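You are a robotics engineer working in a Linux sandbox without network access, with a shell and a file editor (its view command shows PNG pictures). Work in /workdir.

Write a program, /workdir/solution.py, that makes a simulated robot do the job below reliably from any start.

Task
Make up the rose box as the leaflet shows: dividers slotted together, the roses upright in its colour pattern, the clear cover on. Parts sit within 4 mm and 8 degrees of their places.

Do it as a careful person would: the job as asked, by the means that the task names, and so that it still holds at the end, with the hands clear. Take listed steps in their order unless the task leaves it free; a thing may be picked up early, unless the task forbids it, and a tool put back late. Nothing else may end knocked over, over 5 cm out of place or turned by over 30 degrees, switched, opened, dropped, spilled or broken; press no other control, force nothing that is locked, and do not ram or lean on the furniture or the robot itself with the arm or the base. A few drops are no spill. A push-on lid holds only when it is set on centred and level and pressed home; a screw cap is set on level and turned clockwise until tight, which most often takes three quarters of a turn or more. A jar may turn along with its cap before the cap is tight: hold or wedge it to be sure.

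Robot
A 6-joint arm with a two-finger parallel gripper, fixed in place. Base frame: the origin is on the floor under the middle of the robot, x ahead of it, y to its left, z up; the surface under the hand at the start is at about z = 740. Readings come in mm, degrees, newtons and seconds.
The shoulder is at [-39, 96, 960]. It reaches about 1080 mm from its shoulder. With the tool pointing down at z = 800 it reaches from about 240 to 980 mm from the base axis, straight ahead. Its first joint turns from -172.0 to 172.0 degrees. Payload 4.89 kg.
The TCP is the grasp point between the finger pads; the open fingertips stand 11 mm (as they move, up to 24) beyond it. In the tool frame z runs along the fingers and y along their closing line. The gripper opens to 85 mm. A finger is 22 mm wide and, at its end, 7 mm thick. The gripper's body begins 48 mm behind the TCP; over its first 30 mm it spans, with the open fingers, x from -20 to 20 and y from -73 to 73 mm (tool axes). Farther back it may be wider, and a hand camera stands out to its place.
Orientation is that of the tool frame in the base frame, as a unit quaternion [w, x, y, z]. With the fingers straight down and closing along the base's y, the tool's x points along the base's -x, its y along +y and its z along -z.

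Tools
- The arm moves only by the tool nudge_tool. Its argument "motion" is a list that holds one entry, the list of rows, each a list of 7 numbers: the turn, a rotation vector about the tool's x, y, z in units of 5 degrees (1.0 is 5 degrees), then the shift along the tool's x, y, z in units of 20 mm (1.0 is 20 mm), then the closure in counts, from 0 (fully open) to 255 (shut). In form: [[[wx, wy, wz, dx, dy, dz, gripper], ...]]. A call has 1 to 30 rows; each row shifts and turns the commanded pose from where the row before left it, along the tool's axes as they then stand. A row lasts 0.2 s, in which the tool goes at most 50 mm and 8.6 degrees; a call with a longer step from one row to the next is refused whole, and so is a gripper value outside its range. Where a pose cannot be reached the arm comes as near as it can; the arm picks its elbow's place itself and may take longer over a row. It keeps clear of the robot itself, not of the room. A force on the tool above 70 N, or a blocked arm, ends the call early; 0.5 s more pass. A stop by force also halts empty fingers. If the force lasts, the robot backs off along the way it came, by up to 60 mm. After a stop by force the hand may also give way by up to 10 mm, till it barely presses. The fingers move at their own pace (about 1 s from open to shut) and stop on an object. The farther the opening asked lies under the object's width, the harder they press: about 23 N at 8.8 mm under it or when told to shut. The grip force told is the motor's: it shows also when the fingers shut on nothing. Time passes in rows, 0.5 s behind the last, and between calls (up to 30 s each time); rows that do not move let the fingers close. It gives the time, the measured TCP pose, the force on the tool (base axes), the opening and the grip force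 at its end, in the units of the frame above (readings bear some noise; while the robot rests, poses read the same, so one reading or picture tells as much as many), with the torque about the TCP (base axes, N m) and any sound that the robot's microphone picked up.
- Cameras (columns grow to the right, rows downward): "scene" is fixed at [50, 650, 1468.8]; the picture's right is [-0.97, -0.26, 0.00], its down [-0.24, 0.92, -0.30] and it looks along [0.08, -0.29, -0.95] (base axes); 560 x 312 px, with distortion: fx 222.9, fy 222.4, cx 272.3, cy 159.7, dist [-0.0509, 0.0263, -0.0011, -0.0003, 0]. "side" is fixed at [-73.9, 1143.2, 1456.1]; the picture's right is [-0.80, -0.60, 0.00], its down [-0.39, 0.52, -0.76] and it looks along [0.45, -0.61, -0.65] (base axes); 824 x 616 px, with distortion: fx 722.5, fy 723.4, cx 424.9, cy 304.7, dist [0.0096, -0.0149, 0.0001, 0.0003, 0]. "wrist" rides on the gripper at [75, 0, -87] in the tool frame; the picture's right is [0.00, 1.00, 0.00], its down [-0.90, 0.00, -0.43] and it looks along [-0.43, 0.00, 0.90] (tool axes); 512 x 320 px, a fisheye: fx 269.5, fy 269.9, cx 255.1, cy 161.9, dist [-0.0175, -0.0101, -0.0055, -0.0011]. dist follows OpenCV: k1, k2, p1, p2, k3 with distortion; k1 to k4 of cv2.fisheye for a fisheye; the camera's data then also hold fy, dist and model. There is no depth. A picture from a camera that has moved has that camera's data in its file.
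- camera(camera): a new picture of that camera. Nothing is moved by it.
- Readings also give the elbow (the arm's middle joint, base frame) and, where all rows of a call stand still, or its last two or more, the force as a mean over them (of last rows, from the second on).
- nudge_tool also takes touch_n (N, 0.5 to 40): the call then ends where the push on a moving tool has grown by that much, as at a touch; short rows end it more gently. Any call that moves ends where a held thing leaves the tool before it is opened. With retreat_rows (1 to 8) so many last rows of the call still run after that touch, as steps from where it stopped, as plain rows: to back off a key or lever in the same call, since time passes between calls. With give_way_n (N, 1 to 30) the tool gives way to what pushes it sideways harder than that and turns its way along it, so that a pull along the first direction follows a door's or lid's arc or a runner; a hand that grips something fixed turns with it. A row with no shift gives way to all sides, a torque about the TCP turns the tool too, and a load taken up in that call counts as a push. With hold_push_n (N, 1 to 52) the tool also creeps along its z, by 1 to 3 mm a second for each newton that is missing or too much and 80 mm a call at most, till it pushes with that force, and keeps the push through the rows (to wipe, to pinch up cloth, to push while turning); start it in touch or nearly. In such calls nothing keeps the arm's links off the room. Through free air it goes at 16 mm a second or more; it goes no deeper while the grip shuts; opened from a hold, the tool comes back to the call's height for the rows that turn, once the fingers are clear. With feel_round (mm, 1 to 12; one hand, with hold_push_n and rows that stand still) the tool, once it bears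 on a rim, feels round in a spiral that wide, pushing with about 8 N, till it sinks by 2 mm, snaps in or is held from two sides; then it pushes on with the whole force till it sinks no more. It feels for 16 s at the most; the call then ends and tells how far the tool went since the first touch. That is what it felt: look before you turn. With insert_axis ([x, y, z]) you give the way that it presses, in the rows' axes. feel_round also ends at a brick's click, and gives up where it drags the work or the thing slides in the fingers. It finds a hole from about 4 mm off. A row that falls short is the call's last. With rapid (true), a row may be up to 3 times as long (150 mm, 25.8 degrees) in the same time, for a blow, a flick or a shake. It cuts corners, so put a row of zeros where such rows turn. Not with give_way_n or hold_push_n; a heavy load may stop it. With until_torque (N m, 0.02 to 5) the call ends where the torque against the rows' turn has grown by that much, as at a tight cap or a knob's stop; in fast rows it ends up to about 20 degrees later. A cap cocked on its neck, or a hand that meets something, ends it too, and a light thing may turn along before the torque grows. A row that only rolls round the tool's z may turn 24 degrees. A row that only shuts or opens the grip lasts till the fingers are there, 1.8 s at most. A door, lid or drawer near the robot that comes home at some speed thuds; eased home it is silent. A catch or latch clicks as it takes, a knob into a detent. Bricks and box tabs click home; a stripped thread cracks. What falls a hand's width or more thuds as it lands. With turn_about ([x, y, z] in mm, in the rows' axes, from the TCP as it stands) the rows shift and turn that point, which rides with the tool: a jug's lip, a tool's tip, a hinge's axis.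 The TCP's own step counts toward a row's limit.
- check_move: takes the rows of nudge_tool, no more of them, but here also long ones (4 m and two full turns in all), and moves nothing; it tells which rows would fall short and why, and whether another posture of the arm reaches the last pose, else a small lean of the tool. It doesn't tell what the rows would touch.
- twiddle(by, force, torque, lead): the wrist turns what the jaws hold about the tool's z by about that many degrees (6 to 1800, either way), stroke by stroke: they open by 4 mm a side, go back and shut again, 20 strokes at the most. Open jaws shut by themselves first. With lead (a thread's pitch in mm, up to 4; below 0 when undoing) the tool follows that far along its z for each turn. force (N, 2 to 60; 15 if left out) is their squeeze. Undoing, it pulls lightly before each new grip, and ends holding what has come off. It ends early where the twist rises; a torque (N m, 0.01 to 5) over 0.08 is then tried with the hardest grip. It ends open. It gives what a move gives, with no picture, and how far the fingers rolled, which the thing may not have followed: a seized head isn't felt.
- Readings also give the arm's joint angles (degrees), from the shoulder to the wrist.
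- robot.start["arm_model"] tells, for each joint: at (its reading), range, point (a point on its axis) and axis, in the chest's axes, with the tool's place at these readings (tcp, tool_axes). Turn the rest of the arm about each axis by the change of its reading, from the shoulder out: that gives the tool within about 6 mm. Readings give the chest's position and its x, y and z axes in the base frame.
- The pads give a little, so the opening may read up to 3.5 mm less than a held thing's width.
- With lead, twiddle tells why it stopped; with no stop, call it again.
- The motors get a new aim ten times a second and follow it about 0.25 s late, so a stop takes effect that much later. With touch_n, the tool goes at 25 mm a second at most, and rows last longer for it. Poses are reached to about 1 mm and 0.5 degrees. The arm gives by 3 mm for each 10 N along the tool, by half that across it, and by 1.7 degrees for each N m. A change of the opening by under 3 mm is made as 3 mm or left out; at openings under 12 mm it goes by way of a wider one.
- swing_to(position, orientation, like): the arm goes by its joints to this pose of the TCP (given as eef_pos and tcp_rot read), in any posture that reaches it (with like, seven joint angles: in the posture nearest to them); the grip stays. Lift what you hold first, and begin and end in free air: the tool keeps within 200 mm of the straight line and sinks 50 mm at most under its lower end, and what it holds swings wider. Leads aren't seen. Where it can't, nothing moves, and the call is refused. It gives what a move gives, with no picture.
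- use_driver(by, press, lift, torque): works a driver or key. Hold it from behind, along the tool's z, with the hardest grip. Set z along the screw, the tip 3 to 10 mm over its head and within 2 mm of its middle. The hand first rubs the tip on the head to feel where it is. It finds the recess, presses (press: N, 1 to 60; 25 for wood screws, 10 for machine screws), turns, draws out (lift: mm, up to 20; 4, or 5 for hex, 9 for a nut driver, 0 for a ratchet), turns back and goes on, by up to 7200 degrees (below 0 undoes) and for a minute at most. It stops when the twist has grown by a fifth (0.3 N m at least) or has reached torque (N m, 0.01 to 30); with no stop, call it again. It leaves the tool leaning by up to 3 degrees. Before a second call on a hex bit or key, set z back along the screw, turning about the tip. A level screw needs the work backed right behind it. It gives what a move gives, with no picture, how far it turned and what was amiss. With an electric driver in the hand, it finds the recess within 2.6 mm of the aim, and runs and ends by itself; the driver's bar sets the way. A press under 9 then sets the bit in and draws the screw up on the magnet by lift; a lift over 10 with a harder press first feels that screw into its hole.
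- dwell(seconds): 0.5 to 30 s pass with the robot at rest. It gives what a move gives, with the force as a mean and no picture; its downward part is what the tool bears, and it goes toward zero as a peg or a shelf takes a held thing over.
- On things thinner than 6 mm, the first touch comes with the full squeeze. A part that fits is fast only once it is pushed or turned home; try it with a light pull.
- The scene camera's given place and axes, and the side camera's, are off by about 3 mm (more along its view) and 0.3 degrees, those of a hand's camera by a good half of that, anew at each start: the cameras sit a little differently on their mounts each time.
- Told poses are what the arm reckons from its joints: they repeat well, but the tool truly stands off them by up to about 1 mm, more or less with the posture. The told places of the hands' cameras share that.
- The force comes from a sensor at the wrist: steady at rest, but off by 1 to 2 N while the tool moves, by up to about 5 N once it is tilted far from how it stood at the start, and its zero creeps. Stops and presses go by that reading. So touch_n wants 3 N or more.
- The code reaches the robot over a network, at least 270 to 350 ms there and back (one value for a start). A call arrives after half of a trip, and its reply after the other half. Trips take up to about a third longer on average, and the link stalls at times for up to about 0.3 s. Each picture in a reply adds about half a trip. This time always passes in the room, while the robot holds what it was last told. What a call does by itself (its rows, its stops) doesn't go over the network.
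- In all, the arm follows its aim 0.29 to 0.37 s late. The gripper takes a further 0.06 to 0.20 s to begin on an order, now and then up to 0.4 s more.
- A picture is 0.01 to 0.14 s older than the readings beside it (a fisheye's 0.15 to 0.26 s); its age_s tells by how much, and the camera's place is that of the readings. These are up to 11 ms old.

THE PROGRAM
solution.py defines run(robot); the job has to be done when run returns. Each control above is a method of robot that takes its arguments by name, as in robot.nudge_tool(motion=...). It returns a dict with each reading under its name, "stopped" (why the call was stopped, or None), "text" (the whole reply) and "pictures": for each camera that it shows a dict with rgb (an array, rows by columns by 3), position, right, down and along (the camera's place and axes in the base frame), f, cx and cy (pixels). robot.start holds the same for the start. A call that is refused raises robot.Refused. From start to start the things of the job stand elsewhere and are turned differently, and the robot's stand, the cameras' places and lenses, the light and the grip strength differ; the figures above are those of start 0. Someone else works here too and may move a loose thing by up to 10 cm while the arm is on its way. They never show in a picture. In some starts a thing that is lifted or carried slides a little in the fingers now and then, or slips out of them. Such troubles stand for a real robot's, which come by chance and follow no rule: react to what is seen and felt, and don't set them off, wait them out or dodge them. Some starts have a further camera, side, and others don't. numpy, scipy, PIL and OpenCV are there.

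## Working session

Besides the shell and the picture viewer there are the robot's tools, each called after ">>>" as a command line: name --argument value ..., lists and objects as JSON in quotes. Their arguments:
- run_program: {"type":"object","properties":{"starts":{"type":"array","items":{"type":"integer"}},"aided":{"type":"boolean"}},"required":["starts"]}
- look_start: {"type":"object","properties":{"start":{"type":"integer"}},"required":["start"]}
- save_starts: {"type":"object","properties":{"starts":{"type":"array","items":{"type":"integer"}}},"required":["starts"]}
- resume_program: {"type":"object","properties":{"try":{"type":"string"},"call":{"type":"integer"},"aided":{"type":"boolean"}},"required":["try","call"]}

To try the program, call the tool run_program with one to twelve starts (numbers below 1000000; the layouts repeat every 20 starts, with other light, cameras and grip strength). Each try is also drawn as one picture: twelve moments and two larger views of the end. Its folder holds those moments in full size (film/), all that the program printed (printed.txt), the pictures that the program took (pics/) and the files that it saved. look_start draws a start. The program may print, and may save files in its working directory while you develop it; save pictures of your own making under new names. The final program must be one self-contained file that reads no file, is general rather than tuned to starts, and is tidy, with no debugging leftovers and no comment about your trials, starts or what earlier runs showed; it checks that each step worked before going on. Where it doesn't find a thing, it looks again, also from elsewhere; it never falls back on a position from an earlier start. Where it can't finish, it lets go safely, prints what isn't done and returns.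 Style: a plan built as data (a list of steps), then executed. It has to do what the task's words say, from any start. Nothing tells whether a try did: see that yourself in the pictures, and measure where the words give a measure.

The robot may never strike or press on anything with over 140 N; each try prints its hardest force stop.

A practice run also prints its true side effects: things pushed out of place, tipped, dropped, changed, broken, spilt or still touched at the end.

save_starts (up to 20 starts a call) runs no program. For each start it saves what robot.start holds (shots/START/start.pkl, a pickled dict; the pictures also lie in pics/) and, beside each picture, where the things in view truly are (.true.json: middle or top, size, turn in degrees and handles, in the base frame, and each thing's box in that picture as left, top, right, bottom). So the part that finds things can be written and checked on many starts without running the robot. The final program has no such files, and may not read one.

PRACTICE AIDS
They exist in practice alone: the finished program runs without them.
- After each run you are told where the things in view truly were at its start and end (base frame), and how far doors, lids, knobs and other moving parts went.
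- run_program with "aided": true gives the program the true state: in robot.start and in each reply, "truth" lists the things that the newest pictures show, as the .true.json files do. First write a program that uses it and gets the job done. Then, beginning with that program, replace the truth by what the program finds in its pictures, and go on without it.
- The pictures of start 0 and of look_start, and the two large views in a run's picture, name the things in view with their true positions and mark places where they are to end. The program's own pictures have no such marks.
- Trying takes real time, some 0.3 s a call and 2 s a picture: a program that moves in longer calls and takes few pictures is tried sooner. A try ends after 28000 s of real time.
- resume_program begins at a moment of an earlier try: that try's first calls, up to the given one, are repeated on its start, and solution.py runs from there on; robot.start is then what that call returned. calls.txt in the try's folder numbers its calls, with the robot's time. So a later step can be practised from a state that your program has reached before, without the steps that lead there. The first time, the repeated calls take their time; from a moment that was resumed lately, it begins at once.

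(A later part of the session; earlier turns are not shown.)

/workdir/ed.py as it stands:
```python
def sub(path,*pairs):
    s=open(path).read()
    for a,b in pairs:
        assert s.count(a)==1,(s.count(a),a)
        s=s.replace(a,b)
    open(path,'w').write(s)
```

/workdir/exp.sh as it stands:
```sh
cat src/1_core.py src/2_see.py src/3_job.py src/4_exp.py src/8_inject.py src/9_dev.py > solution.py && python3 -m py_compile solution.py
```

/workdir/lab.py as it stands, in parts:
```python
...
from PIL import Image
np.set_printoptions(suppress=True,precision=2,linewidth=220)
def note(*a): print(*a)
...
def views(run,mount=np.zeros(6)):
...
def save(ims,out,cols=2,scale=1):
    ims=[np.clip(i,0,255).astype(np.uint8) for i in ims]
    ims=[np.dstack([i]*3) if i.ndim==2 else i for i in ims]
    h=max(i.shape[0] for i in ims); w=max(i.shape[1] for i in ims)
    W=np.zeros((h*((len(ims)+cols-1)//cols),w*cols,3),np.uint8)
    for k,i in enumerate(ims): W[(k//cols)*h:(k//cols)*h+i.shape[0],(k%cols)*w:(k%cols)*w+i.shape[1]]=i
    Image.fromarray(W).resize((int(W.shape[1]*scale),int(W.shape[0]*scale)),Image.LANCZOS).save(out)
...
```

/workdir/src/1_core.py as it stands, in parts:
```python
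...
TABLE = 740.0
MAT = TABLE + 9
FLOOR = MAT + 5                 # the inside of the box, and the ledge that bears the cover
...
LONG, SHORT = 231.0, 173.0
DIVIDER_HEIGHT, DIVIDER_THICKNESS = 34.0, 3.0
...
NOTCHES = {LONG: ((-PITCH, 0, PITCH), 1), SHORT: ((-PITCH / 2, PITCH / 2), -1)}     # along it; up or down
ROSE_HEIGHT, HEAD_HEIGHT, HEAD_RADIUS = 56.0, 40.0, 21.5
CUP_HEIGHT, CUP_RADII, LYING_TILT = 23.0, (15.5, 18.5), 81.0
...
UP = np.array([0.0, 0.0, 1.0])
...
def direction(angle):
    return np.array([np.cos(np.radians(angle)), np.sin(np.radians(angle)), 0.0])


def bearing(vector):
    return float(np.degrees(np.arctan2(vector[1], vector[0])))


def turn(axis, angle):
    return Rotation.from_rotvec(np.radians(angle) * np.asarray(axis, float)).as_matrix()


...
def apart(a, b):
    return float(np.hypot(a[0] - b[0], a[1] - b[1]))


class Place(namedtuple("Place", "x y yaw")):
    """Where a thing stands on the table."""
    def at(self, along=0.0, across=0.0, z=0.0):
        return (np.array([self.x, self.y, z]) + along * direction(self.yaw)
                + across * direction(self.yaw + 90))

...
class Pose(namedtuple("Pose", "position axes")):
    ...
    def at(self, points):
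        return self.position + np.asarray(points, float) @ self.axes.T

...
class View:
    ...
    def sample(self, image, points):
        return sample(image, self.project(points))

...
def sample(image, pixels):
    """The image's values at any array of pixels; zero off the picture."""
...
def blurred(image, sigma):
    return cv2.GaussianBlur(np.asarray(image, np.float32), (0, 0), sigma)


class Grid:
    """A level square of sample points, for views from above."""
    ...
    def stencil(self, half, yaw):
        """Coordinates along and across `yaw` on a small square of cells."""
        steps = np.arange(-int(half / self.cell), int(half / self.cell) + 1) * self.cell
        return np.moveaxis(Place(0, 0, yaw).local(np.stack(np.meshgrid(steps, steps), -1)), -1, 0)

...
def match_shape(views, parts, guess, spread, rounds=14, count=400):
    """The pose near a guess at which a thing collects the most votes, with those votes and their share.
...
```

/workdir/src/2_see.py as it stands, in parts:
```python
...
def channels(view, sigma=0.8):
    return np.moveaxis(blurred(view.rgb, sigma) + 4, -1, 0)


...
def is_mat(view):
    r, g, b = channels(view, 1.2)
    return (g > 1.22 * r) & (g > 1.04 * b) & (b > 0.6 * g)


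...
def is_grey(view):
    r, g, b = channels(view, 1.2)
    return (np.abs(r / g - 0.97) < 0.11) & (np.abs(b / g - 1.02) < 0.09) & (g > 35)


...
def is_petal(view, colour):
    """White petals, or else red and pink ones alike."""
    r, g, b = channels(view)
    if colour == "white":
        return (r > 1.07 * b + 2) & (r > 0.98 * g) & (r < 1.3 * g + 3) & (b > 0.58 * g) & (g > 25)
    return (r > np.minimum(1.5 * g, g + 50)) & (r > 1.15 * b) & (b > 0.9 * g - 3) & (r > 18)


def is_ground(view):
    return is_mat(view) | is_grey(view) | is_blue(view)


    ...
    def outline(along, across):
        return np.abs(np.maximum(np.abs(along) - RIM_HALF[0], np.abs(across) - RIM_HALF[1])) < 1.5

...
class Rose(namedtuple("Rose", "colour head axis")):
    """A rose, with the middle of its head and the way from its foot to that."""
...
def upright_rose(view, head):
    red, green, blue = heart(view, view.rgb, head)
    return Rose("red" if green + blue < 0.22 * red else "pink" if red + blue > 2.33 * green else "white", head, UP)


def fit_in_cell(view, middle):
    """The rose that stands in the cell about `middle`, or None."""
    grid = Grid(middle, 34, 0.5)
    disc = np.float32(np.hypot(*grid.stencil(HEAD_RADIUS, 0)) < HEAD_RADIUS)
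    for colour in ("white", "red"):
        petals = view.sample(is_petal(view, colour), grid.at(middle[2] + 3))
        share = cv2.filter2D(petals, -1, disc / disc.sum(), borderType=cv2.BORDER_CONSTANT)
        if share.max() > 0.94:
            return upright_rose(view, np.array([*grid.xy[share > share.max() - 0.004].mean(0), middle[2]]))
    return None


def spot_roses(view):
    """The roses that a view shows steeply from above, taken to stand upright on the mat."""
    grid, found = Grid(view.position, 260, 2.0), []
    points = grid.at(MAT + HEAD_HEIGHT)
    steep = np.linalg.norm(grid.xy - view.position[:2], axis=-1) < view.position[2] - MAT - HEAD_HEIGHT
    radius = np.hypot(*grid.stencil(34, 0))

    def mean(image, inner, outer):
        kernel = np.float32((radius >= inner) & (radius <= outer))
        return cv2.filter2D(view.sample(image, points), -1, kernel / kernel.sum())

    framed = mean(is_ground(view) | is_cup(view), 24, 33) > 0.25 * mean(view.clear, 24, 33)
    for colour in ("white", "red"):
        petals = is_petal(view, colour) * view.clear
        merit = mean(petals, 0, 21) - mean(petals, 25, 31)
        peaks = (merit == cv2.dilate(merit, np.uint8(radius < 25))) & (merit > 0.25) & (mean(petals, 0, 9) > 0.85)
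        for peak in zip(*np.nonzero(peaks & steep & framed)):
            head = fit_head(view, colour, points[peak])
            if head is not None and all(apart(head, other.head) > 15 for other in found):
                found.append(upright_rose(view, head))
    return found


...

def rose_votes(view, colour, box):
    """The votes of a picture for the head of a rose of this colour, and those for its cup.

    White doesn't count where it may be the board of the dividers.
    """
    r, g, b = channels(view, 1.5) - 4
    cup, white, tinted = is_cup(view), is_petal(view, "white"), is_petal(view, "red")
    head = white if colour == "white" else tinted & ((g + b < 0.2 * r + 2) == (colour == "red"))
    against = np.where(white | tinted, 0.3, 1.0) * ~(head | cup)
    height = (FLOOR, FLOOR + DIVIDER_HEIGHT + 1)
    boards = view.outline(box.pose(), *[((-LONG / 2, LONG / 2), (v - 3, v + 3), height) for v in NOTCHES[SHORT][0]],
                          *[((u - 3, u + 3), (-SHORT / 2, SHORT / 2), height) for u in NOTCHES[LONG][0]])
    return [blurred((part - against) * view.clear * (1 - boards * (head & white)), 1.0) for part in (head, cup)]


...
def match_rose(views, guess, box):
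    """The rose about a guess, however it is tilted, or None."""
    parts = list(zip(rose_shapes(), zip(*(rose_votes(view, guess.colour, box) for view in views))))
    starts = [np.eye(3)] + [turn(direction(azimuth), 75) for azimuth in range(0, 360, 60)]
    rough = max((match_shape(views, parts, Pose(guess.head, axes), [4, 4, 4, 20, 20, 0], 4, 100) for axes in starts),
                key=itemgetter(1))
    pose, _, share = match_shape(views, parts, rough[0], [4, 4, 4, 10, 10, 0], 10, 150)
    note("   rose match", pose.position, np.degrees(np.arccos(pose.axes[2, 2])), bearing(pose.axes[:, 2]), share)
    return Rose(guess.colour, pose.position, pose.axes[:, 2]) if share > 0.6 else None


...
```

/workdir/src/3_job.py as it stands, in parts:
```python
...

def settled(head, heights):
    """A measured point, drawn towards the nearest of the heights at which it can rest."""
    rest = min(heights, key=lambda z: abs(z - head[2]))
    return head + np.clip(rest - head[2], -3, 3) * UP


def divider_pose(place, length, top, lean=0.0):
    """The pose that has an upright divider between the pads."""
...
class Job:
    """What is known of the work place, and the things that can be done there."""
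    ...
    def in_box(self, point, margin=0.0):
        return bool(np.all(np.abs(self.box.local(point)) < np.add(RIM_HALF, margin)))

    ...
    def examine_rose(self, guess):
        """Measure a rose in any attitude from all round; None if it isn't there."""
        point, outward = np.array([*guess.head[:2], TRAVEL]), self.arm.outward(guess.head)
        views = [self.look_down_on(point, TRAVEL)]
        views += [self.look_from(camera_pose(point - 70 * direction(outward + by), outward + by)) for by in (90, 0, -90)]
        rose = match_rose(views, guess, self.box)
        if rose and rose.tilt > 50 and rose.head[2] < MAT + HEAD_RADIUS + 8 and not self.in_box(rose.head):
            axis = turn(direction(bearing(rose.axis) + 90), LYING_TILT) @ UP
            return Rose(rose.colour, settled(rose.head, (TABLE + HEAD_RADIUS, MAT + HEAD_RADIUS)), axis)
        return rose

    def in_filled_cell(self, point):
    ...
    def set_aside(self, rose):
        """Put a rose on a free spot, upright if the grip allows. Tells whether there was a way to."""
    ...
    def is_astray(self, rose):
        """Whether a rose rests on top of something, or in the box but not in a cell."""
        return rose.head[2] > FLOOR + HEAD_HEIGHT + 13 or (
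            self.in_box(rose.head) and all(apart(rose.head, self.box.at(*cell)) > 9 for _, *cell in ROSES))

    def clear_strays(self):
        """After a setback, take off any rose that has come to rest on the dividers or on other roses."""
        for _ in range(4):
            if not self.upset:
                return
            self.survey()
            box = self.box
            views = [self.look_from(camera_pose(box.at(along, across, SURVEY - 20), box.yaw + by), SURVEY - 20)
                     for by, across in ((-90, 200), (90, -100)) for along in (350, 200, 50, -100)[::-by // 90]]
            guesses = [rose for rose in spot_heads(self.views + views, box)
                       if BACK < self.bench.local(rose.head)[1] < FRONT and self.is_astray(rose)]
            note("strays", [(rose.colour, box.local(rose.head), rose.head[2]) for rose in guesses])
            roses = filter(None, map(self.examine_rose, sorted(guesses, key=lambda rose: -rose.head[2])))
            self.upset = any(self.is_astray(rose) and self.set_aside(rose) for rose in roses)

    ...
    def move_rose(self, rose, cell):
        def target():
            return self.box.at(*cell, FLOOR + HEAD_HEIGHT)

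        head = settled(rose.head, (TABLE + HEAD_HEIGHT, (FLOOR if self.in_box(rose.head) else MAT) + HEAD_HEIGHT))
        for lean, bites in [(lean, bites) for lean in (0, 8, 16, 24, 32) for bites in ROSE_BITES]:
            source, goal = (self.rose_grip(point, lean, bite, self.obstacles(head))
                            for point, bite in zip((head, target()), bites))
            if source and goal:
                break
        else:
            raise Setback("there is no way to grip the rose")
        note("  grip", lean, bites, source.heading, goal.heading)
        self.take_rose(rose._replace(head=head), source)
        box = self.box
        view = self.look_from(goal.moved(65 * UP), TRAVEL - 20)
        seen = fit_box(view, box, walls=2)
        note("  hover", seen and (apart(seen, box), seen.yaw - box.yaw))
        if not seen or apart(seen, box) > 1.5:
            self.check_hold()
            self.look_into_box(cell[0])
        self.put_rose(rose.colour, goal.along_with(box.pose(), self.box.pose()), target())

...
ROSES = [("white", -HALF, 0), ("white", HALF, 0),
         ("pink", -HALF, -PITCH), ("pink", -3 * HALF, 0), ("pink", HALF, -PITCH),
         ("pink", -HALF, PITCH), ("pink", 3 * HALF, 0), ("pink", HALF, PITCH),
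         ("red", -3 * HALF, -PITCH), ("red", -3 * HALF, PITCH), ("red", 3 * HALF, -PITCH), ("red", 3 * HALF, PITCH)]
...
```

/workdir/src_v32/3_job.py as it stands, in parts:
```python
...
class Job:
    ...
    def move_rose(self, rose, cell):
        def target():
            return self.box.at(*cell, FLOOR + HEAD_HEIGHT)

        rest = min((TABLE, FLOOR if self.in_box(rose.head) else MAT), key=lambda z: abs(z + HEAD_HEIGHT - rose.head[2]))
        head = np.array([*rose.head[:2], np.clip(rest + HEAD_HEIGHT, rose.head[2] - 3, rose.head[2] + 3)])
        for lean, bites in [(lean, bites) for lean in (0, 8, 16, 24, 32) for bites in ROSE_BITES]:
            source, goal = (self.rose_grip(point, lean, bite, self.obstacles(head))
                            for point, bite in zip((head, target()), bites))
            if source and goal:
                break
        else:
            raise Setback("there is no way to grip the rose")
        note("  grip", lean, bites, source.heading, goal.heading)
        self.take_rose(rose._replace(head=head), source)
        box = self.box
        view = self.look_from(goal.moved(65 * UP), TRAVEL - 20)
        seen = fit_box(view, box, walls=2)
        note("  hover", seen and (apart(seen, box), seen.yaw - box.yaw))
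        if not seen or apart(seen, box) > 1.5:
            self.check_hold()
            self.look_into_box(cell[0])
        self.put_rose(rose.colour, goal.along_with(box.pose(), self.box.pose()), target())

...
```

```bash
cd /workdir && cat > e4.py <<'EOF'
from ed import sub
sub('src/2_see.py',
('''                key=itemgetter(1))
    pose, _, share = match_shape(views, parts, rough[0]''','''                key=lambda match: match[1] * (1 + 0.04 * match[0].axes[2, 2]))
    pose, _, share = match_shape(views, parts, rough[0]'''))
sub('src/3_job.py',
('''        return rose.head[2] > FLOOR + HEAD_HEIGHT + 13 or (
            self.in_box(rose.head) and all(apart(rose.head, self.box.at(*cell)) > 9 for _, *cell in ROSES))
''','''        raised = rose.head[2] - FLOOR - HEAD_HEIGHT
        if any(apart(rose.head, self.box.at(*cell)) < 9 for _, *cell in ROSES):
            return raised > 35
        return raised > 13 or self.in_box(rose.head)

    def tries_at(self, rose):
        return sum(apart(pose.position, rose.head) < 20 for pose in self.tried)
'''),
('any(self.is_astray(rose) and self.set_aside(rose) for rose in roses)','any(self.is_astray(rose) and self.tries_at(rose) < 3 and self.set_aside(rose) for rose in roses)'))
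EOF
python3 e4.py; sh exp.sh; ls -l --time-style=full-iso runs/038_start250/ runs/038_start250/pics | awk '{print $7,$9}' | sed -n '1,14p;$p'; grep -c . runs/038_start250/calls.txt; uptime
```

```text
 
 
00:00:00.000000000 calls.txt
23:58:49.911282484 dev.txt
23:59:27.595284286 film
00:00:00.000000000 film.png
23:58:49.911282484 log.jsonl
23:58:49.900842881 pics
23:58:38.527281940 printed.txt
23:07:28.848168372 solution.py
 
 
 
00:00:00.000000000 379_wrist.json
00:00:00.000000000 635_wrist.png
580
 00:02:03 up 1 day,  1:32,  0 users,  load average: 0.37, 0.16, 0.05
```

>>> resume_program --try "031_start250" --call 332

```text
start 250: the program ran to its end; ended at 816 s after 129 calls; force stops 0; side effects: none; picture: runs/039_start250/film.png
truly, at the start (base frame, mm): long divider middle [642.0, 303.0, 766.0], turned -45.0 degrees; long divider middle [660.0, 321.0, 766.0], turned -45.0 degrees; short divider middle [587.0, 247.0, 766.0], turned -45.0 degrees; short divider middle [605.0, 266.0, 766.0], turned -45.0 degrees; short divider middle [624.0, 284.0, 766.0], turned -45.0 degrees; red paper rose middle [477.0, 368.0, 760.0], turned -132.0 degrees; pink paper rose middle [527.0, 231.0, 777.0], turned -45.0 degrees; pink paper rose middle [499.0, 49.0, 777.0], turned 28.0 degrees; red paper rose middle [614.0, 144.0, 777.0], turned -45.0 degrees; pink paper rose middle [527.0, 144.0, 777.0], turned -45.0 degrees; white paper rose middle [439.0, 144.0, 777.0], turned -45.0 degrees; white paper rose middle [483.0, 275.0, 777.0], turned -45.0 degrees; pink paper rose middle [730.0, -165.0, 777.0], turned -105.0 degrees; red paper rose middle [680.0, -112.0, 777.0], turned 141.0 degrees; pink paper rose middle [571.0, 95.0, 777.0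], turned -167.0 degrees; pink paper rose middle [395.0, 187.0, 777.0], turned -45.0 degrees
truly, at the end (base frame, mm): long divider middle [796.0, 56.0, 771.0], turned -45.0 degrees; long divider middle [755.0, 15.0, 771.0], turned -45.0 degrees; short divider middle [735.0, 76.0, 771.0], turned 45.0 degrees; short divider middle [817.0, -5.0, 771.0], turned 46.0 degrees; short divider middle [776.0, 36.0, 771.0], turned 46.0 degrees; red paper rose middle [477.0, 368.0, 760.0], turned -132.0 degrees; pink paper rose middle [527.0, 231.0, 777.0], turned -45.0 degrees; pink paper rose middle [499.0, 50.0, 777.0], turned 28.0 degrees; red paper rose middle [615.0, 144.0, 777.0], turned -45.0 degrees; pink paper rose middle [527.0, 144.0, 777.0], turned -45.0 degrees; white paper rose middle [797.0, 16.0, 782.0], turned 160.0 degrees; white paper rose middle [746.0, 55.0, 782.0], turned 3.0 degrees; pink paper rose middle [730.0, -165.0, 777.0], turned -105.0 degrees; red paper rose middle [680.0, -112.0, 777.0], turned 141.0 degrees; pink paper rose middle [571.0, 95.0, 777.0], turned -167.0 degrees; pink paper rose middle [395.0, 187.0, 777.0], turned -45.0 degrees
done
```

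```bash
cd /workdir; grep -v "^   #" runs/039_start250/dev.txt | cut -c1-200 | grep -v "^survey\|  box" | head -50
```

```text
STEP find the box ()
box P(776.5,35.5,135.17) mount [ 0.64 -0.84 -0.78 -0.06  0.01  0.01]
STEP find the parts ()
STEP clear stray roses ()
strays ()
STEP set a white rose (white -29.00 0)
  in cell (-29.00 0) None
  rose white [722.56 180.98 789.  ] [723.27 181.73 769.69] 0.15
   rose match [723.55 182.41 768.95] 86.04 -141.86 0.91
  stand up -141.86 81.00 ([ 9.32  7.32 12.82] [ 0.  0. -1.] [-0.79 -0.62  0.  ] 65.00)
  free (145.00 P(621.3,240.8,300.25))
  put [-0.23  0.05 -0.22] 54.00
  in cell (-29.00 0) None
  rose white [625.05 244.39 789.  ] [625.63 244.89 768.22] 0.04
   rose match [626.6  245.13 766.15] 95.79 -156.97 0.96
  stand up -156.97 81.00 ([-6.76 -2.87 12.72] [ 0.46  0.2  -0.87] [-0.39  0.92  0.  ] 52.00)
  free (143.46 P(636.6,335.7,300.28))
  put [ 0.07 -0.22 -1.55] 40.40
  in cell (-29.00 0) None
  rose white [637.59 335.51 789.  ] [637.51 335.63 789.06] 0.15
   rose match [636.59 335.35 794.54] 7.09 179.92 0.98
  grip 0 (4 1) 30.22 45.22
  hover (0.21 0.04)
  put [ 0.58  0.37 -0.79] 40.80
  in cell (-29.00 0) (white [ 0.76 -1.98])
```

```bash
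cd /workdir && cat > e5.py <<'EOF'
from ed import sub
sub('src/3_job.py',
('''        if rose and rose.tilt > 50 and rose.head[2] < MAT + HEAD_RADIUS + 8 and not self.in_box(rose.head):
            axis = turn(direction(bearing(rose.axis) + 90), LYING_TILT) @ UP
            return Rose(rose.colour, settled(rose.head, (TABLE + HEAD_RADIUS, MAT + HEAD_RADIUS)), axis)
        return rose
''','''        if rose and rose.tilt > 50 and not self.in_box(rose.head):
            lying = np.array([*rose.head[:2], ground_under(views, rose.head) + HEAD_RADIUS])
            if rose.head[2] < lying[2] + 8:
                return Rose(rose.colour, lying, turn(direction(bearing(rose.axis) + 90), LYING_TILT) @ UP)
        return rose
'''),
('''        head = settled(rose.head, (TABLE + HEAD_HEIGHT, (FLOOR if self.in_box(rose.head) else MAT) + HEAD_HEIGHT))
''','''        rest = min((TABLE, FLOOR if self.in_box(rose.head) else MAT), key=lambda z: abs(z + HEAD_HEIGHT - rose.head[2]))
        head = np.array([*rose.head[:2], np.clip(rest + HEAD_HEIGHT, rose.head[2] - 3, rose.head[2] + 3)])
'''),
('''def settled(head, heights):
    """A measured point, drawn towards the nearest of the heights at which it can rest."""
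    rest = min(heights, key=lambda z: abs(z - head[2]))
    return head + np.clip(rest - head[2], -3, 3) * UP


''',''))
sub('src/2_see.py',
('''def rose_votes(''','''def ground_under(views, point):
    """The height of the mat or else of the table, whichever shows more all round a point."""
    ring = np.array([Place(*point[:2], angle).at(22, 0, MAT) for angle in range(0, 360, 10)])
    return MAT if sum(view.sample((1.0 * is_mat(view) - is_grey(view)) * view.clear, ring).sum() for view in views) >= 0 else TABLE


def rose_votes('''))
EOF
python3 e5.py; sh exp.sh; cat > t59.py <<'EOF'
from lab import *
import re
for r,ps in (('039_start250',[(723,182),(626,245)]),('031_start249',[(559,889),(637,244)]),('031_start252',[(512,889),(318,575)]),('025_start171',[(455,885),(280,580)]),('031_start240',[(312,884),(272,695)]),('031_start245',[(629,-373)])):
    vs=views(r)
    for p in ps:
        V=sorted(vs,key=lambda v:apart(v.position,p))[:3]
        ring = np.array([Place(*p, angle).at(22, 0, MAT) for angle in range(0, 360, 10)])
        print(r,p,ground_under(V,np.array([*p,770.])),[(int(v.sample(is_mat(v)*v.clear,ring).sum()),int(v.sample(is_grey(v)*v.clear,ring).sum())) for v in V])
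EOF
python3 t59.py
```

```text
039_start250 (723, 182) 749.0 [(3, 5), (4, 4), (25, 0)]
039_start250 (626, 245) 749.0 [(6, 0), (4, 0), (14, 0)]
031_start249 (559, 889) 740.0 [(0, 0), (0, 1), (0, 3)]
031_start249 (637, 244) 740.0 [(0, 1), (0, 0), (0, 0)]
031_start252 (512, 889) 740.0 [(0, 2), (0, 11), (0, 4)]
031_start252 (318, 575) 749.0 [(6, 0), (13, 0), (36, 0)]
025_start171 (455, 885) 740.0 [(0, 6), (0, 0), (0, 17)]
025_start171 (280, 580) 749.0 [(2, 0), (20, 0), (20, 0)]
031_start240 (312, 884) 740.0 [(0, 0), (0, 21), (1, 4)]
031_start240 (272, 695) 749.0 [(0, 2), (33, 0), (30, 0)]
031_start245 (629, -373) 740.0 [(0, 8), (0, 1), (0, 8)]
```

>>> resume_program --try "031_start240" --call 583

```text
start 240: the program ran to its end; ended at 1533 s after 301 calls; force stops 0; side effects: none; picture: runs/040_start240/film.png
truly, at the start (base frame, mm): long divider middle [518.0, 710.0, 766.0], turned -90.0 degrees; long divider middle [544.0, 710.0, 766.0], turned -90.0 degrees; short divider middle [440.0, 710.0, 766.0], turned -90.0 degrees; short divider middle [466.0, 710.0, 766.0], turned -90.0 degrees; short divider middle [492.0, 710.0, 766.0], turned -90.0 degrees; red paper rose middle [260.0, 529.0, 777.0], turned -12.0 degrees; pink paper rose middle [386.0, 741.0, 777.0], turned -90.0 degrees; pink paper rose middle [314.0, 876.0, 760.0], turned 29.0 degrees; red paper rose middle [386.0, 617.0, 777.0], turned -90.0 degrees; pink paper rose middle [324.0, 679.0, 777.0], turned -90.0 degrees; white paper rose middle [262.0, 741.0, 777.0], turned -90.0 degrees; white paper rose middle [386.0, 803.0, 777.0], turned -90.0 degrees; pink paper rose middle [261.0, 645.0, 777.0], turned 107.0 degrees; red paper rose middle [386.0, 679.0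, 777.0], turned -90.0 degrees; pink paper rose middle [263.0, 414.0, 777.0], turned -28.0 degrees; pink paper rose middle [262.0, 803.0, 777.0], turned -90.0 degrees
truly, at the end (base frame, mm): long divider middle [451.0, 424.0, 771.0], turned -90.0 degrees; long divider middle [393.0, 425.0, 771.0], turned -90.0 degrees; short divider middle [422.0, 483.0, 771.0], turned 179.0 degrees; short divider middle [422.0, 367.0, 771.0], turned -180.0 degrees; short divider middle [422.0, 425.0, 771.0], turned -180.0 degrees; red paper rose middle [526.0, 234.0, 777.0], turned -168.0 degrees; pink paper rose middle [364.0, 395.0, 782.0], turned -150.0 degrees; pink paper rose middle [267.0, 556.0, 777.0], turned -149.0 degrees; red paper rose middle [386.0, 617.0, 777.0], turned -91.0 degrees; pink paper rose middle [422.0, 338.0, 782.0], turned -45.0 degrees; white paper rose middle [422.0, 396.0, 782.0], turned 31.0 degrees; white paper rose middle [422.0, 454.0, 782.0], turned -75.0 degrees; pink paper rose middle [481.0, 454.0, 782.0], turned 32.0 degrees; red paper rose middle [386.0, 679.0, 777.0], turned -90.0 degrees; pink paper rose middle [484.0, 396.0, 782.0], turned -88.0 degrees; pink paper rose middle [421.0, 512.0, 782.0], turned -75.0 degrees
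set a white rose: the part isn't to be seen
set a white rose: the fingers met something on the way down
done
```

```bash
cd /workdir; grep -v "^   #" runs/040_start240/dev.txt | cut -c1-200 | grep -v "^survey\|  box" | head -50
```

```text
STEP find the box ()
box P(421.1,424.8,90.12) mount [0.94 1.62 1.61 0.02 0.01 0.01]
STEP find the parts ()
STEP clear stray roses ()
strays ((red [ 7.01 43.21] 830.50) (pink [40.05 70.15] 795.50))
   rose match [375.58 434.11 832.26] 6.75 111.58 0.91
  stand up 111.58 6.75 ([-0.47  1.19 14.64] [ 0.03 -0.08 -1.  ] [-0.93 -0.37  0.  ] 52.00)
  free (142.92 P(525.8,234.6,255.10))
  put [-0.14  0.32 -0.19] 40.30
strays ((pink [37.05 64.2 ] 785.50))
   rose match [356.22 460.61 798.94] 2.00 -17.11 0.95
  stand up -17.11 2.00 ([ 0.    0.   14.69] [ 0.  0. -1.] [0.04 1.   0.  ] 52.00)
  free (136.66 P(265.8,554.7,255.12))
  put [ 0.   -0.12  0.42] 40.70
strays ()
STEP set a white rose (white -29.00 0)
  in cell (-29.00 0) None
SETBACK the part isn't to be seen
STEP clear stray roses ()
strays ()
STEP set a white rose (white -29.00 0)
  in cell (-29.00 0) (white [-1.9 -3.6])
  grip 0 (4 1) -269.73 -224.73
SETBACK the fingers met something on the way down
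STEP clear stray roses ()
strays ()
STEP set a white rose (white -29.00 0)
  in cell (-29.00 0) (white [-1.9  -2.81])
  grip 0 (4 1) -269.77 -224.77
  hover (0.32 -0.08)
  put [ 0.07  0.16 -1.19] 40.70
  in cell (-29.00 0) (white [ 1.44 -0.07])
```

```bash
cd /workdir && grep -B3 "in cell (-29.00 0)" runs/040_start240/dev.txt | grep -v "^--" | cut -c1-120 | grep "picture\|in cell"; grep -B8 "fingers met" runs/040_start240/dev.txt | cut -c1-170; grep -A1 -B2 "in cell (-29.00 0)" runs/031_start240/dev.txt | grep "in cell"; cat > t60.py <<'EOF'
from lab import *
import re
vs={v.log['n']:v for v in views('040_start240')}; txt=open('runs/040_start240/dev.txt').read()
ims=[]
box=Place(421.1,424.8,90.12)
for n in re.findall(r'#(\d+) picture wrist\n  box.*\n  in cell \(-29.00 0\)',txt)[:4]:
    v=vs[int(n)]; g=Grid(box.at(-29,0),60,0.4); P=g.at(797)
    ims+=[v.sample(v.rgb,P)*1.3,255*v.sample(is_petal(v,'white'),P)]
save(ims[::2]+ims[1::2],'o.png',4)
EOF
python3 t60.py
```

```text
   #152 picture wrist
  in cell (-29.00 0) None
   #241 picture wrist
  in cell (-29.00 0) (white [-1.9 -3.6])
   #278 picture wrist
  in cell (-29.00 0) (white [-1.9  -2.81])
   #298 picture wrist
  in cell (-29.00 0) (white [ 1.44 -0.07])
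  in cell (-29.00 0) (white [-1.9 -3.6])
   #242 t 1430.10 [475.6, 449.4, 875.2] F [0.2, 0.2, 0.1] M [-0.01, 0.0, -0.02] w 85.10 0.00   
   #243 picture wrist
   #244 t 1432.10 [462.9, 517.3, 875.2] F [0.0, 0.0, -0.4] M [0.02, -0.02, -0.02] w 85.10 0.10   
   #245 picture wrist
  grip 0 (4 1) -269.73 -224.73
   #246 t 1435.30 [424.7, 394.6, 850.5] F [0.0, 1.0, 0.6] M [-0.12, -0.02, -0.02] w 52.50 0.10   
   #247 t 1437.90 [424.5, 394.8, 817.4] F [-0.1, 0.7, 0.1] M [-0.08, -0.02, -0.03] w 52.50 0.10 {'touch_n': 4} stopped in row 8: the force on the tool changed by as much 
SETBACK the fingers met something on the way down
  in cell (-29.00 0) None
  in cell (-29.00 0) None
  in cell (-29.00 0) None
  in cell (-29.00 0) (white [ 0.25 -0.1 ])
  in cell (-29.00 0) (white [ 0.41 -0.41])
  in cell (-29.00 0) (white [ 0.54 -0.18])
  in cell (-29.00 0) (white [ 0.82 -0.28])
  in cell (-29.00 0) (white [ 0.69 -0.31])
  in cell (-29.00 0) (white [-5.56 -5.35])
  in cell (-29.00 0) (white [-2.01 -2.58])
  in cell (-29.00 0) (white [-2.01 -2.81])
  in cell (-29.00 0) (white [-1.93 -2.63])
```

View /workdir/o.png

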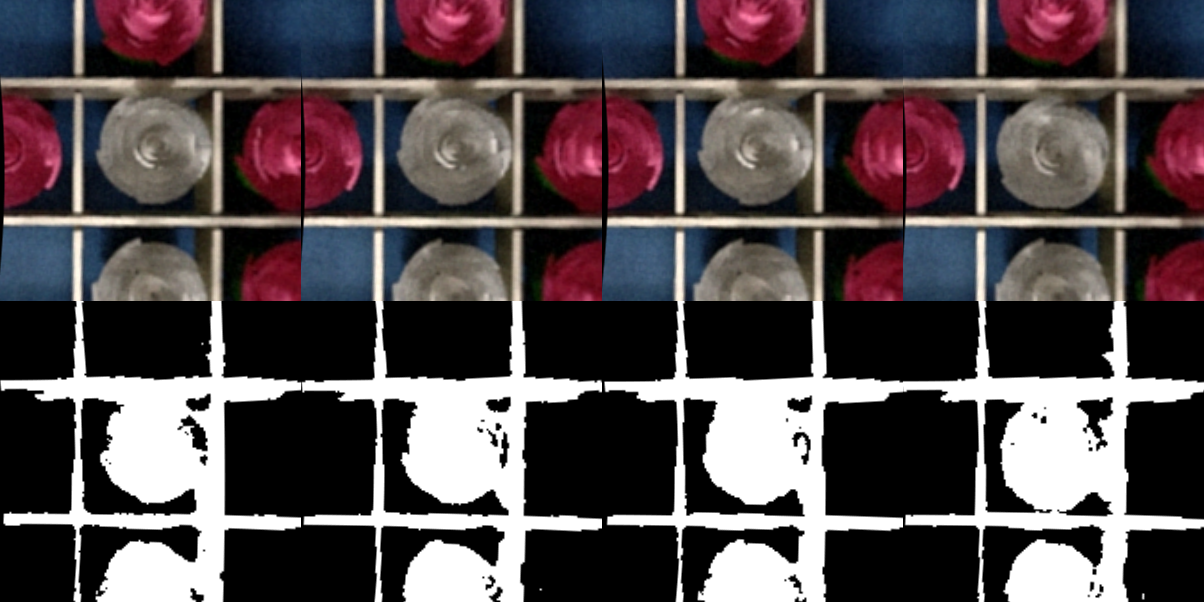

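```bash
cd /workdir && cat > t61.py <<'EOF'
from lab import *
import re
def is_pale(view):
    r, g, b = channels(view)
    return (r > 0.95 * b) & (r > 0.9 * g) & (r < 1.3 * g + 3) & (g > 25)
def fit(view,mask,middle):
    grid = Grid(middle, 34, 0.5)
    disc = np.float32(np.hypot(*grid.stencil(HEAD_RADIUS, 0)) < HEAD_RADIUS)
    share = cv2.filter2D(view.sample(mask, grid.at(middle[2] + 3)), -1, disc / disc.sum(), borderType=cv2.BORDER_CONSTANT)
    return share.max(), grid.xy[share > share.max() - 0.004].mean(0)-middle[:2]
for r in sys.argv[1:]:
    vs={v.log['n']:v for v in views(r)}; txt=open(f'runs/{r}/dev.txt').read(); W=[]; E=[0];R=[1]
    for n,b,u,w,res in re.findall(r'#(\d+) picture wrist\n  box P\((.*?)\)\n  in cell \((\S+) (\S+)\) (\S+)',txt):
        box=Place(*eval(b)); m=box.at(float(u),float(w),794); v=vs[int(n)]
        a=fit(v,is_petal(v,'white'),m); c=fit(v,is_pale(v),m)
        if res=='(white' or c[0]>0.9: W.append((a[0],c[0],np.hypot(*a[1]),np.hypot(*c[1])))
        else: E.append(c[0])
        if res in('(red','(pink'): R.append(fit(v,is_petal(v,'red'),m)[0])
    W=np.array(W); print(r,len(W),'min share old/new',W[:,:2].min(0).round(3),'mean off',W[:,2:].mean(0),'max',W[:,2:].max(0),'others max %.2f'%max(E),'red min %.3f'%min(R),flush=True)
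EOF
sed -i 's/np.set_printoptions(suppress=True,precision=2/np.set_printoptions(suppress=True,precision=3/' lab.py
(python3 t61.py $(ls runs | grep ^025_) > a.txt &) ; python3 t61.py 040_start240 039_start250 $(ls runs | grep -E "^031_") > b.txt; sleep 3; cat a.txt b.txt
```

```text
025_start162 4 min share old/new [0.996 1.   ] mean off [1.286 1.366] max [1.584 1.732] others max 0.49 red min 1.000
025_start163 4 min share old/new [1. 1.] mean off [1.316 1.151] max [1.679 1.693] others max 0.49 red min 0.998
025_start164 8 min share old/new [0.999 1.   ] mean off [0.619 0.544] max [0.722 0.73 ] others max 0.49 red min 1.000
025_start167 5 min share old/new [1. 1.] mean off [2.766 4.549] max [5.814 5.602] others max 0.50 red min 0.999
025_start168 4 min share old/new [0.999 1.   ] mean off [0.816 1.756] max [1.252 4.672] others max 0.49 red min 0.999
025_start169 10 min share old/new [0.999 1.   ] mean off [1.556 2.354] max [2.101 5.659] others max 0.49 red min 1.000
025_start171 6 min share old/new [1. 1.] mean off [0.858 0.87 ] max [1.107 1.075] others max 0.50 red min 0.999
025_start173 5 min share old/new [0.999 1.   ] mean off [0.66  0.716] max [1.013 1.266] others max 0.50 red min 1.000
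025_start174 4 min share old/new [0.998 1.   ] mean off [2.024 2.288] max [2.404 2.845] others max 0.50 red min 1.000
025_start176 4 min share old/new [1. 1.] mean off [1.6  1.78] max [2.299 2.302] others max 0.50 red min 0.999
040_start240 4 min share old/new [0.929 1.   ] mean off [3.377 2.269] max [4.48  2.623] others max 0.00 red min 1.000
039_start250 1 min share old/new [0.999 1.   ] mean off [2.137 2.145] max [2.137 2.145] others max 0.40 red min 1.000
031_start240 14 min share old/new [0.964 0.972] mean off [1.934 1.768] max [7.849 7.959] others max 0.49 red min 1.000
031_start243 5 min share old/new [0.998 1.   ] mean off [0.866 0.75 ] max [0.937 0.809] others max 0.47 red min 1.000
031_start245 19 min share old/new [0.996 1.   ] mean off [0.808 0.803] max [1.202 1.093] others max 0.49 red min 1.000
031_start249 18 min share old/new [0.999 1.   ] mean off [1.743 1.905] max [6.095 5.994] others max 0.50 red min 0.999
031_start250 1 min share old/new [0.924 0.95 ] mean off [12.144 12.084] max [12.144 12.084] others max 0.83 red min 1.000
031_start252 21 min share old/new [0.998 1.   ] mean off [2.422 3.294] max [5.998 5.821] others max 0.51 red min 1.000
031_start254 11 min share old/new [1. 1.] mean off [2.504 2.407] max [5.34  5.197] others max 0.54 red min 1.000
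031_start258 18 min share old/new [0.998 1.   ] mean off [1.568 2.023] max [6.376 5.891] others max 0.49 red min 1.000
```

```bash
cd /workdir && cat > t62.py <<'EOF'
from lab import *
import re
def is_pale(view):
    r, g, b = channels(view)
    return (r > 0.95 * b) & (r > 0.9 * g) & (r < 1.3 * g + 3) & (g > 25)
def boards(view,box):
    height = (FLOOR, FLOOR + DIVIDER_HEIGHT + 1)
    return view.outline(box.pose(), *[((-LONG / 2, LONG / 2), (v - 3, v + 3), height) for v in NOTCHES[SHORT][0]],
                          *[((u - 3, u + 3), (-SHORT / 2, SHORT / 2), height) for u in NOTCHES[LONG][0]])
def fit(view,mask,middle,tol=0.004):
    grid = Grid(middle, 34, 0.5)
    disc = np.float32(np.hypot(*grid.stencil(HEAD_RADIUS, 0)) < HEAD_RADIUS)
    share = cv2.filter2D(view.sample(mask, grid.at(middle[2] + 3)), -1, disc / disc.sum(), borderType=cv2.BORDER_CONSTANT)
    return grid.xy[share > share.max() - tol].mean(0)-middle[:2]
ims=[]
for r in sys.argv[2:]:
    vs={v.log['n']:v for v in views(r)}; txt=open(f'runs/{r}/dev.txt').read(); W=[]
    for n,b,u,w,res in re.findall(r'#(\d+) picture wrist\n  box P\((.*?)\)\n  in cell \((\S+) (\S+)\) (\S+)',txt):
        if res!='(white': continue
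        box=Place(*eval(b)); m=box.at(float(u),float(w),794); v=vs[int(n)]; B=boards(v,box); P=is_pale(v); Q=is_petal(v,'white')
        e=[fit(v,Q,m),fit(v,P*(1-B)-~P,m),fit(v,Q*(1-B)-~Q,m),fit(v,P*(1-0.7*B)-~P,m)]
        W.append([np.hypot(*x) for x in e])
        if max(W[-1])>3.5 and len(ims)<8 and sum(max(x)>3.5 for x in W)==1:
            g=Grid(m,45,0.3); im=np.ascontiguousarray(np.clip(v.sample(v.rgb,g.at(797))*1.3,0,255)).astype(np.uint8)
            for x,c in zip(e[:2],((255,0,0),(0,255,0))): cv2.circle(im,tuple(np.int32(150+x/0.3)),72,c,1)
            ims.append(im)
    W=np.array(W); print(r,len(W),'mean',W.mean(0).round(1),'max',W.max(0).round(1),flush=True)
save(ims,sys.argv[1],4)
EOF
(python3 t62.py o1.png $(ls runs | grep ^025_) > a.txt &) ; python3 t62.py o2.png 040_start240 039_start250 $(ls runs | grep -E "^031_") > b.txt; sleep 4; cat a.txt b.txt; python3 -c "
from lab import *
save([np.array(Image.open(f)) for f in ('o1.png','o2.png')],'o.png',1)"
```

```text
025_start162 4 mean [1.3 1.1 1.1 1.1] max [1.6 1.8 1.6 1.7]
025_start163 4 mean [1.3 1.2 1.  1.1] max [1.7 1.3 1.1 1.2]
025_start164 8 mean [0.6 1.3 1.2 1.2] max [0.7 1.6 1.3 1.5]
025_start167 5 mean [2.8 1.  1.  1. ] max [5.8 1.4 1.3 1.4]
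025_start168 4 mean [0.8 1.1 0.8 0.9] max [1.3 1.1 0.8 1. ]
025_start169 10 mean [1.6 0.9 0.8 1. ] max [2.1 1.5 1.4 1.5]
025_start171 6 mean [0.9 1.5 1.4 1.3] max [1.1 2.1 2.  1.9]
025_start173 5 mean [0.7 0.8 0.5 0.6] max [1.  1.5 1.2 1.1]
025_start174 4 mean [2.  0.7 1.  0.8] max [2.4 1.3 1.4 1.4]
025_start176 4 mean [1.6 1.  0.7 0.9] max [2.3 1.2 0.8 1. ]
040_start240 3 mean [3.  1.6 2.1 1.7] max [4.2 2.  2.2 1.9]
039_start250 1 mean [2.1 1.2 1.5 1.3] max [2.1 1.2 1.5 1.3]
031_start240 14 mean [1.9 1.  0.9 1.1] max [7.8 2.1 1.9 3.2]
031_start243 5 mean [0.9 1.3 1.1 1.1] max [0.9 1.3 1.2 1.2]
031_start245 19 mean [0.8 1.5 1.  1.4] max [1.2 1.7 1.3 1.7]
031_start249 18 mean [1.7 1.4 1.2 1.3] max [6.1 2.8 3.2 3. ]/workdir/t62.py:27: RuntimeWarning: Mean of empty slice.
  W=np.array(W); print(r,len(W),'mean',W.mean(0).round(1),'max',W.max(0).round(1),flush=True)
numpy/_core/_methods.py:144: RuntimeWarning: invalid value encountered in scalar divide
  ret = ret.dtype.type(ret / rcount)
Traceback (most recent call last):
  File "/workdir/t62.py", line 27, in <module>
    W=np.array(W); print(r,len(W),'mean',W.mean(0).round(1),'max',W.max(0).round(1),flush=True)
                                                                  ~~~~~^^^
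ValueError: zero-size array to reduction operation maximum which has no identity
```

View /workdir/o.png

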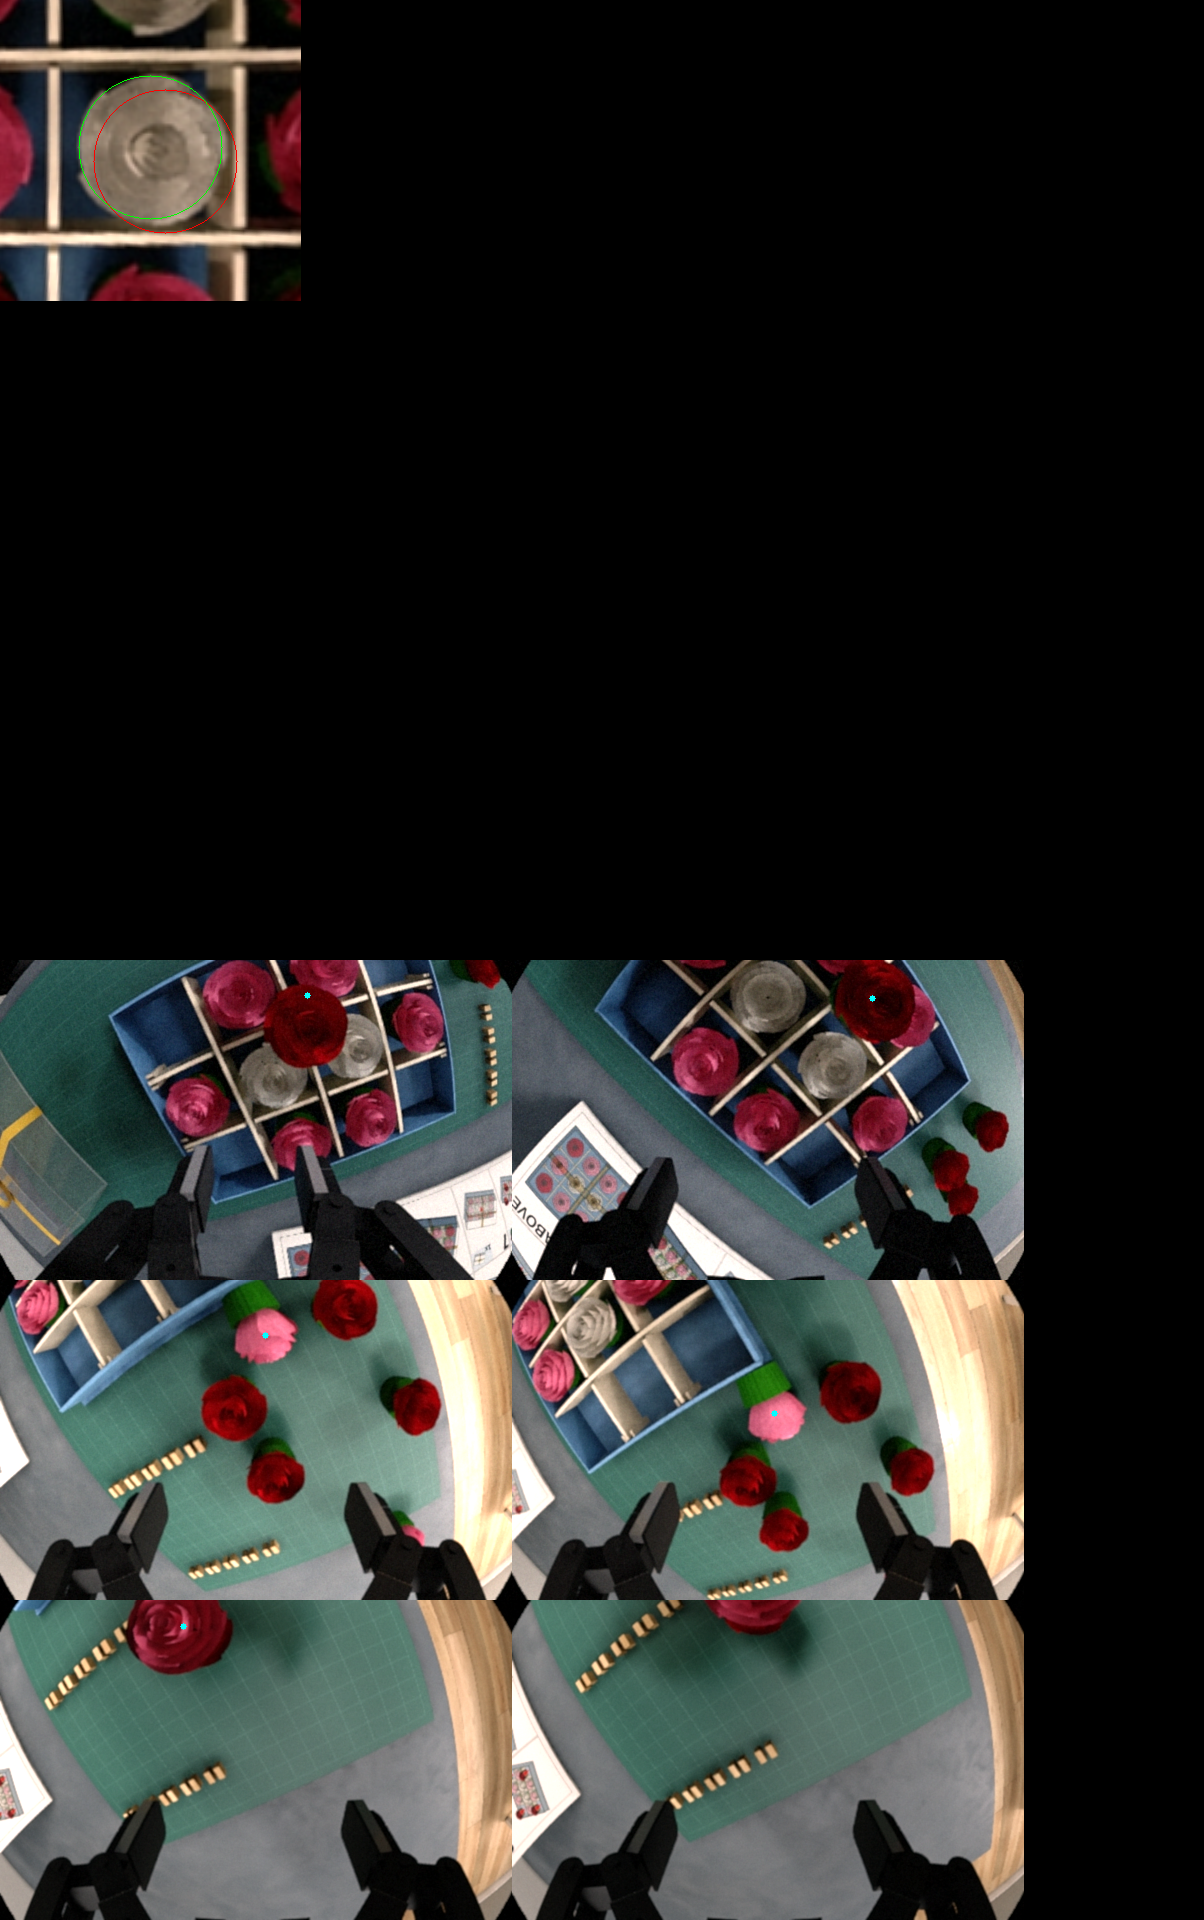

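```bash
cd /workdir && cat > e6.py <<'EOF'
from ed import sub
s=open('src/2_see.py').read()
old=s[s.index('def fit_in_cell('):s.index('def spot_roses(')]
sub('src/2_see.py',(old,'''def board_outline(view, box):
    """1 where the picture would show the dividers in the box."""
    height = (FLOOR, FLOOR + DIVIDER_HEIGHT + 1)
    return view.outline(box.pose(), *[((-LONG / 2, LONG / 2), (v - 3, v + 3), height) for v in NOTCHES[SHORT][0]],
                        *[((u - 3, u + 3), (-SHORT / 2, SHORT / 2), height) for u in NOTCHES[LONG][0]])


def fit_in_cell(view, box, middle):
    """The rose that stands in the cell about `middle`, or None. White counts less where it may be board."""
    grid = Grid(middle, 34, 0.5)
    disc = np.float32(np.hypot(*grid.stencil(HEAD_RADIUS, 0)) < HEAD_RADIUS)

    def mean(image):
        return cv2.filter2D(view.sample(image, grid.at(middle[2] + 3)), -1, disc / disc.sum(), borderType=cv2.BORDER_CONSTANT)

    for petals, weight in ((is_pale(view), 1 - 0.35 * board_outline(view, box)), (is_petal(view, "red"), 1)):
        if mean(petals).max() > 0.94:
            merit = mean(petals * weight)
            return upright_rose(view, np.array([*grid.xy[merit > merit.max() - 0.004].mean(0), middle[2]]))
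    return None


'''),
('''    height = (FLOOR, FLOOR + DIVIDER_HEIGHT + 1)
    boards = view.outline(box.pose(), *[((-LONG / 2, LONG / 2), (v - 3, v + 3), height) for v in NOTCHES[SHORT][0]],
                          *[((u - 3, u + 3), (-SHORT / 2, SHORT / 2), height) for u in NOTCHES[LONG][0]])
    return [blurred((part - against) * view.clear * (1 - boards * (head & white)), 1.0) for part in (head, cup)]
''','''    known = view.clear * (1 - board_outline(view, box) * (head & white))
    return [blurred((part - against) * known, 1.0) for part in (head, cup)]
'''),
('''def is_ground(view):''','''def is_pale(view):
    """Within the box: white petals in any light, and board."""
    r, g, b = channels(view)
    return (r > 0.95 * b) & (r > 0.9 * g) & (r < 1.3 * g + 3) & (g > 25)


def is_ground(view):'''))
sub('src/3_job.py',('fit_in_cell(view, middle)','fit_in_cell(view, self.box, middle)'))
EOF
python3 e6.py; cat > t63.py <<'EOF'
from lab import *
import re
for r in sys.argv[1:]:
    vs={v.log['n']:v for v in views(r)}; txt=open(f'runs/{r}/dev.txt').read(); W=[0]; diff=[]
    for n,b,u,w,res in re.findall(r'#(\d+) picture wrist\n  box P\((.*?)\)\n  in cell \((\S+) (\S+)\) (\S+)',txt):
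        box=Place(*eval(b)); m=box.at(float(u),float(w),794); R=fit_in_cell(vs[int(n)],box,m)
        if (R.colour if R else 'None')!=res.strip('('): diff.append((n,res,R and R.colour))
        if R and R.colour=='white': W.append(apart(R.head,m))
    print(r,len(W)-1,'mean %.1f max %.1f'%(np.sum(W)/max(len(W)-1,1),max(W)),diff,flush=True)
EOF
(python3 t63.py $(ls runs | grep ^025_) > a.txt &) ; python3 t63.py 040_start240 039_start250 $(ls runs | grep -E "^031_") > b.txt; sleep 4; cat a.txt b.txt
```

```text
025_start162 4 mean 1.1 max 1.8 []
025_start163 4 mean 1.0 max 1.1 []
025_start164 8 mean 1.1 max 1.3 []
025_start167 5 mean 1.0 max 1.3 []
025_start168 4 mean 0.9 max 1.1 []
025_start169 10 mean 0.9 max 1.6 []
025_start171 6 mean 1.2 max 1.7 []
025_start173 5 mean 0.6 max 1.1 []
025_start174 4 mean 0.9 max 1.4 []
025_start176 4 mean 0.9 max 1.2 []
040_start240 4 mean 1.7 max 1.8 [('152', 'None', 'white')]
039_start250 1 mean 1.5 max 1.5 []
031_start240 14 mean 1.0 max 3.2 []
031_start243 5 mean 1.1 max 1.1 []
031_start245 19 mean 1.2 max 1.4 []
031_start249 18 mean 1.2 max 3.0 []
031_start250 1 mean 11.8 max 11.8 [('232', 'None', 'white')]
031_start252 21 mean 1.3 max 2.8 []
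031_start254 11 mean 2.0 max 2.2 []
031_start258 18 mean 0.9 max 3.0 []
```

```bash
cd /workdir && cat > src/4_exp.py <<'EOF'

INJECT={'rose':(0.22,7,21,3)}; SEED=7
import time as _time
_T0=_time.time(); _look0=Job.look
def _look(self):
    if _time.time()-_T0>80*60: raise RuntimeError('out of practice time')
    return _look0(self)
Job.look=_look
EOF
sh exp.sh; rm -rf src_v33; cp -r src src_v33; df -h . | tail -1
```

```text
/dev/vda        252G  4.8G   77G   6% /
```

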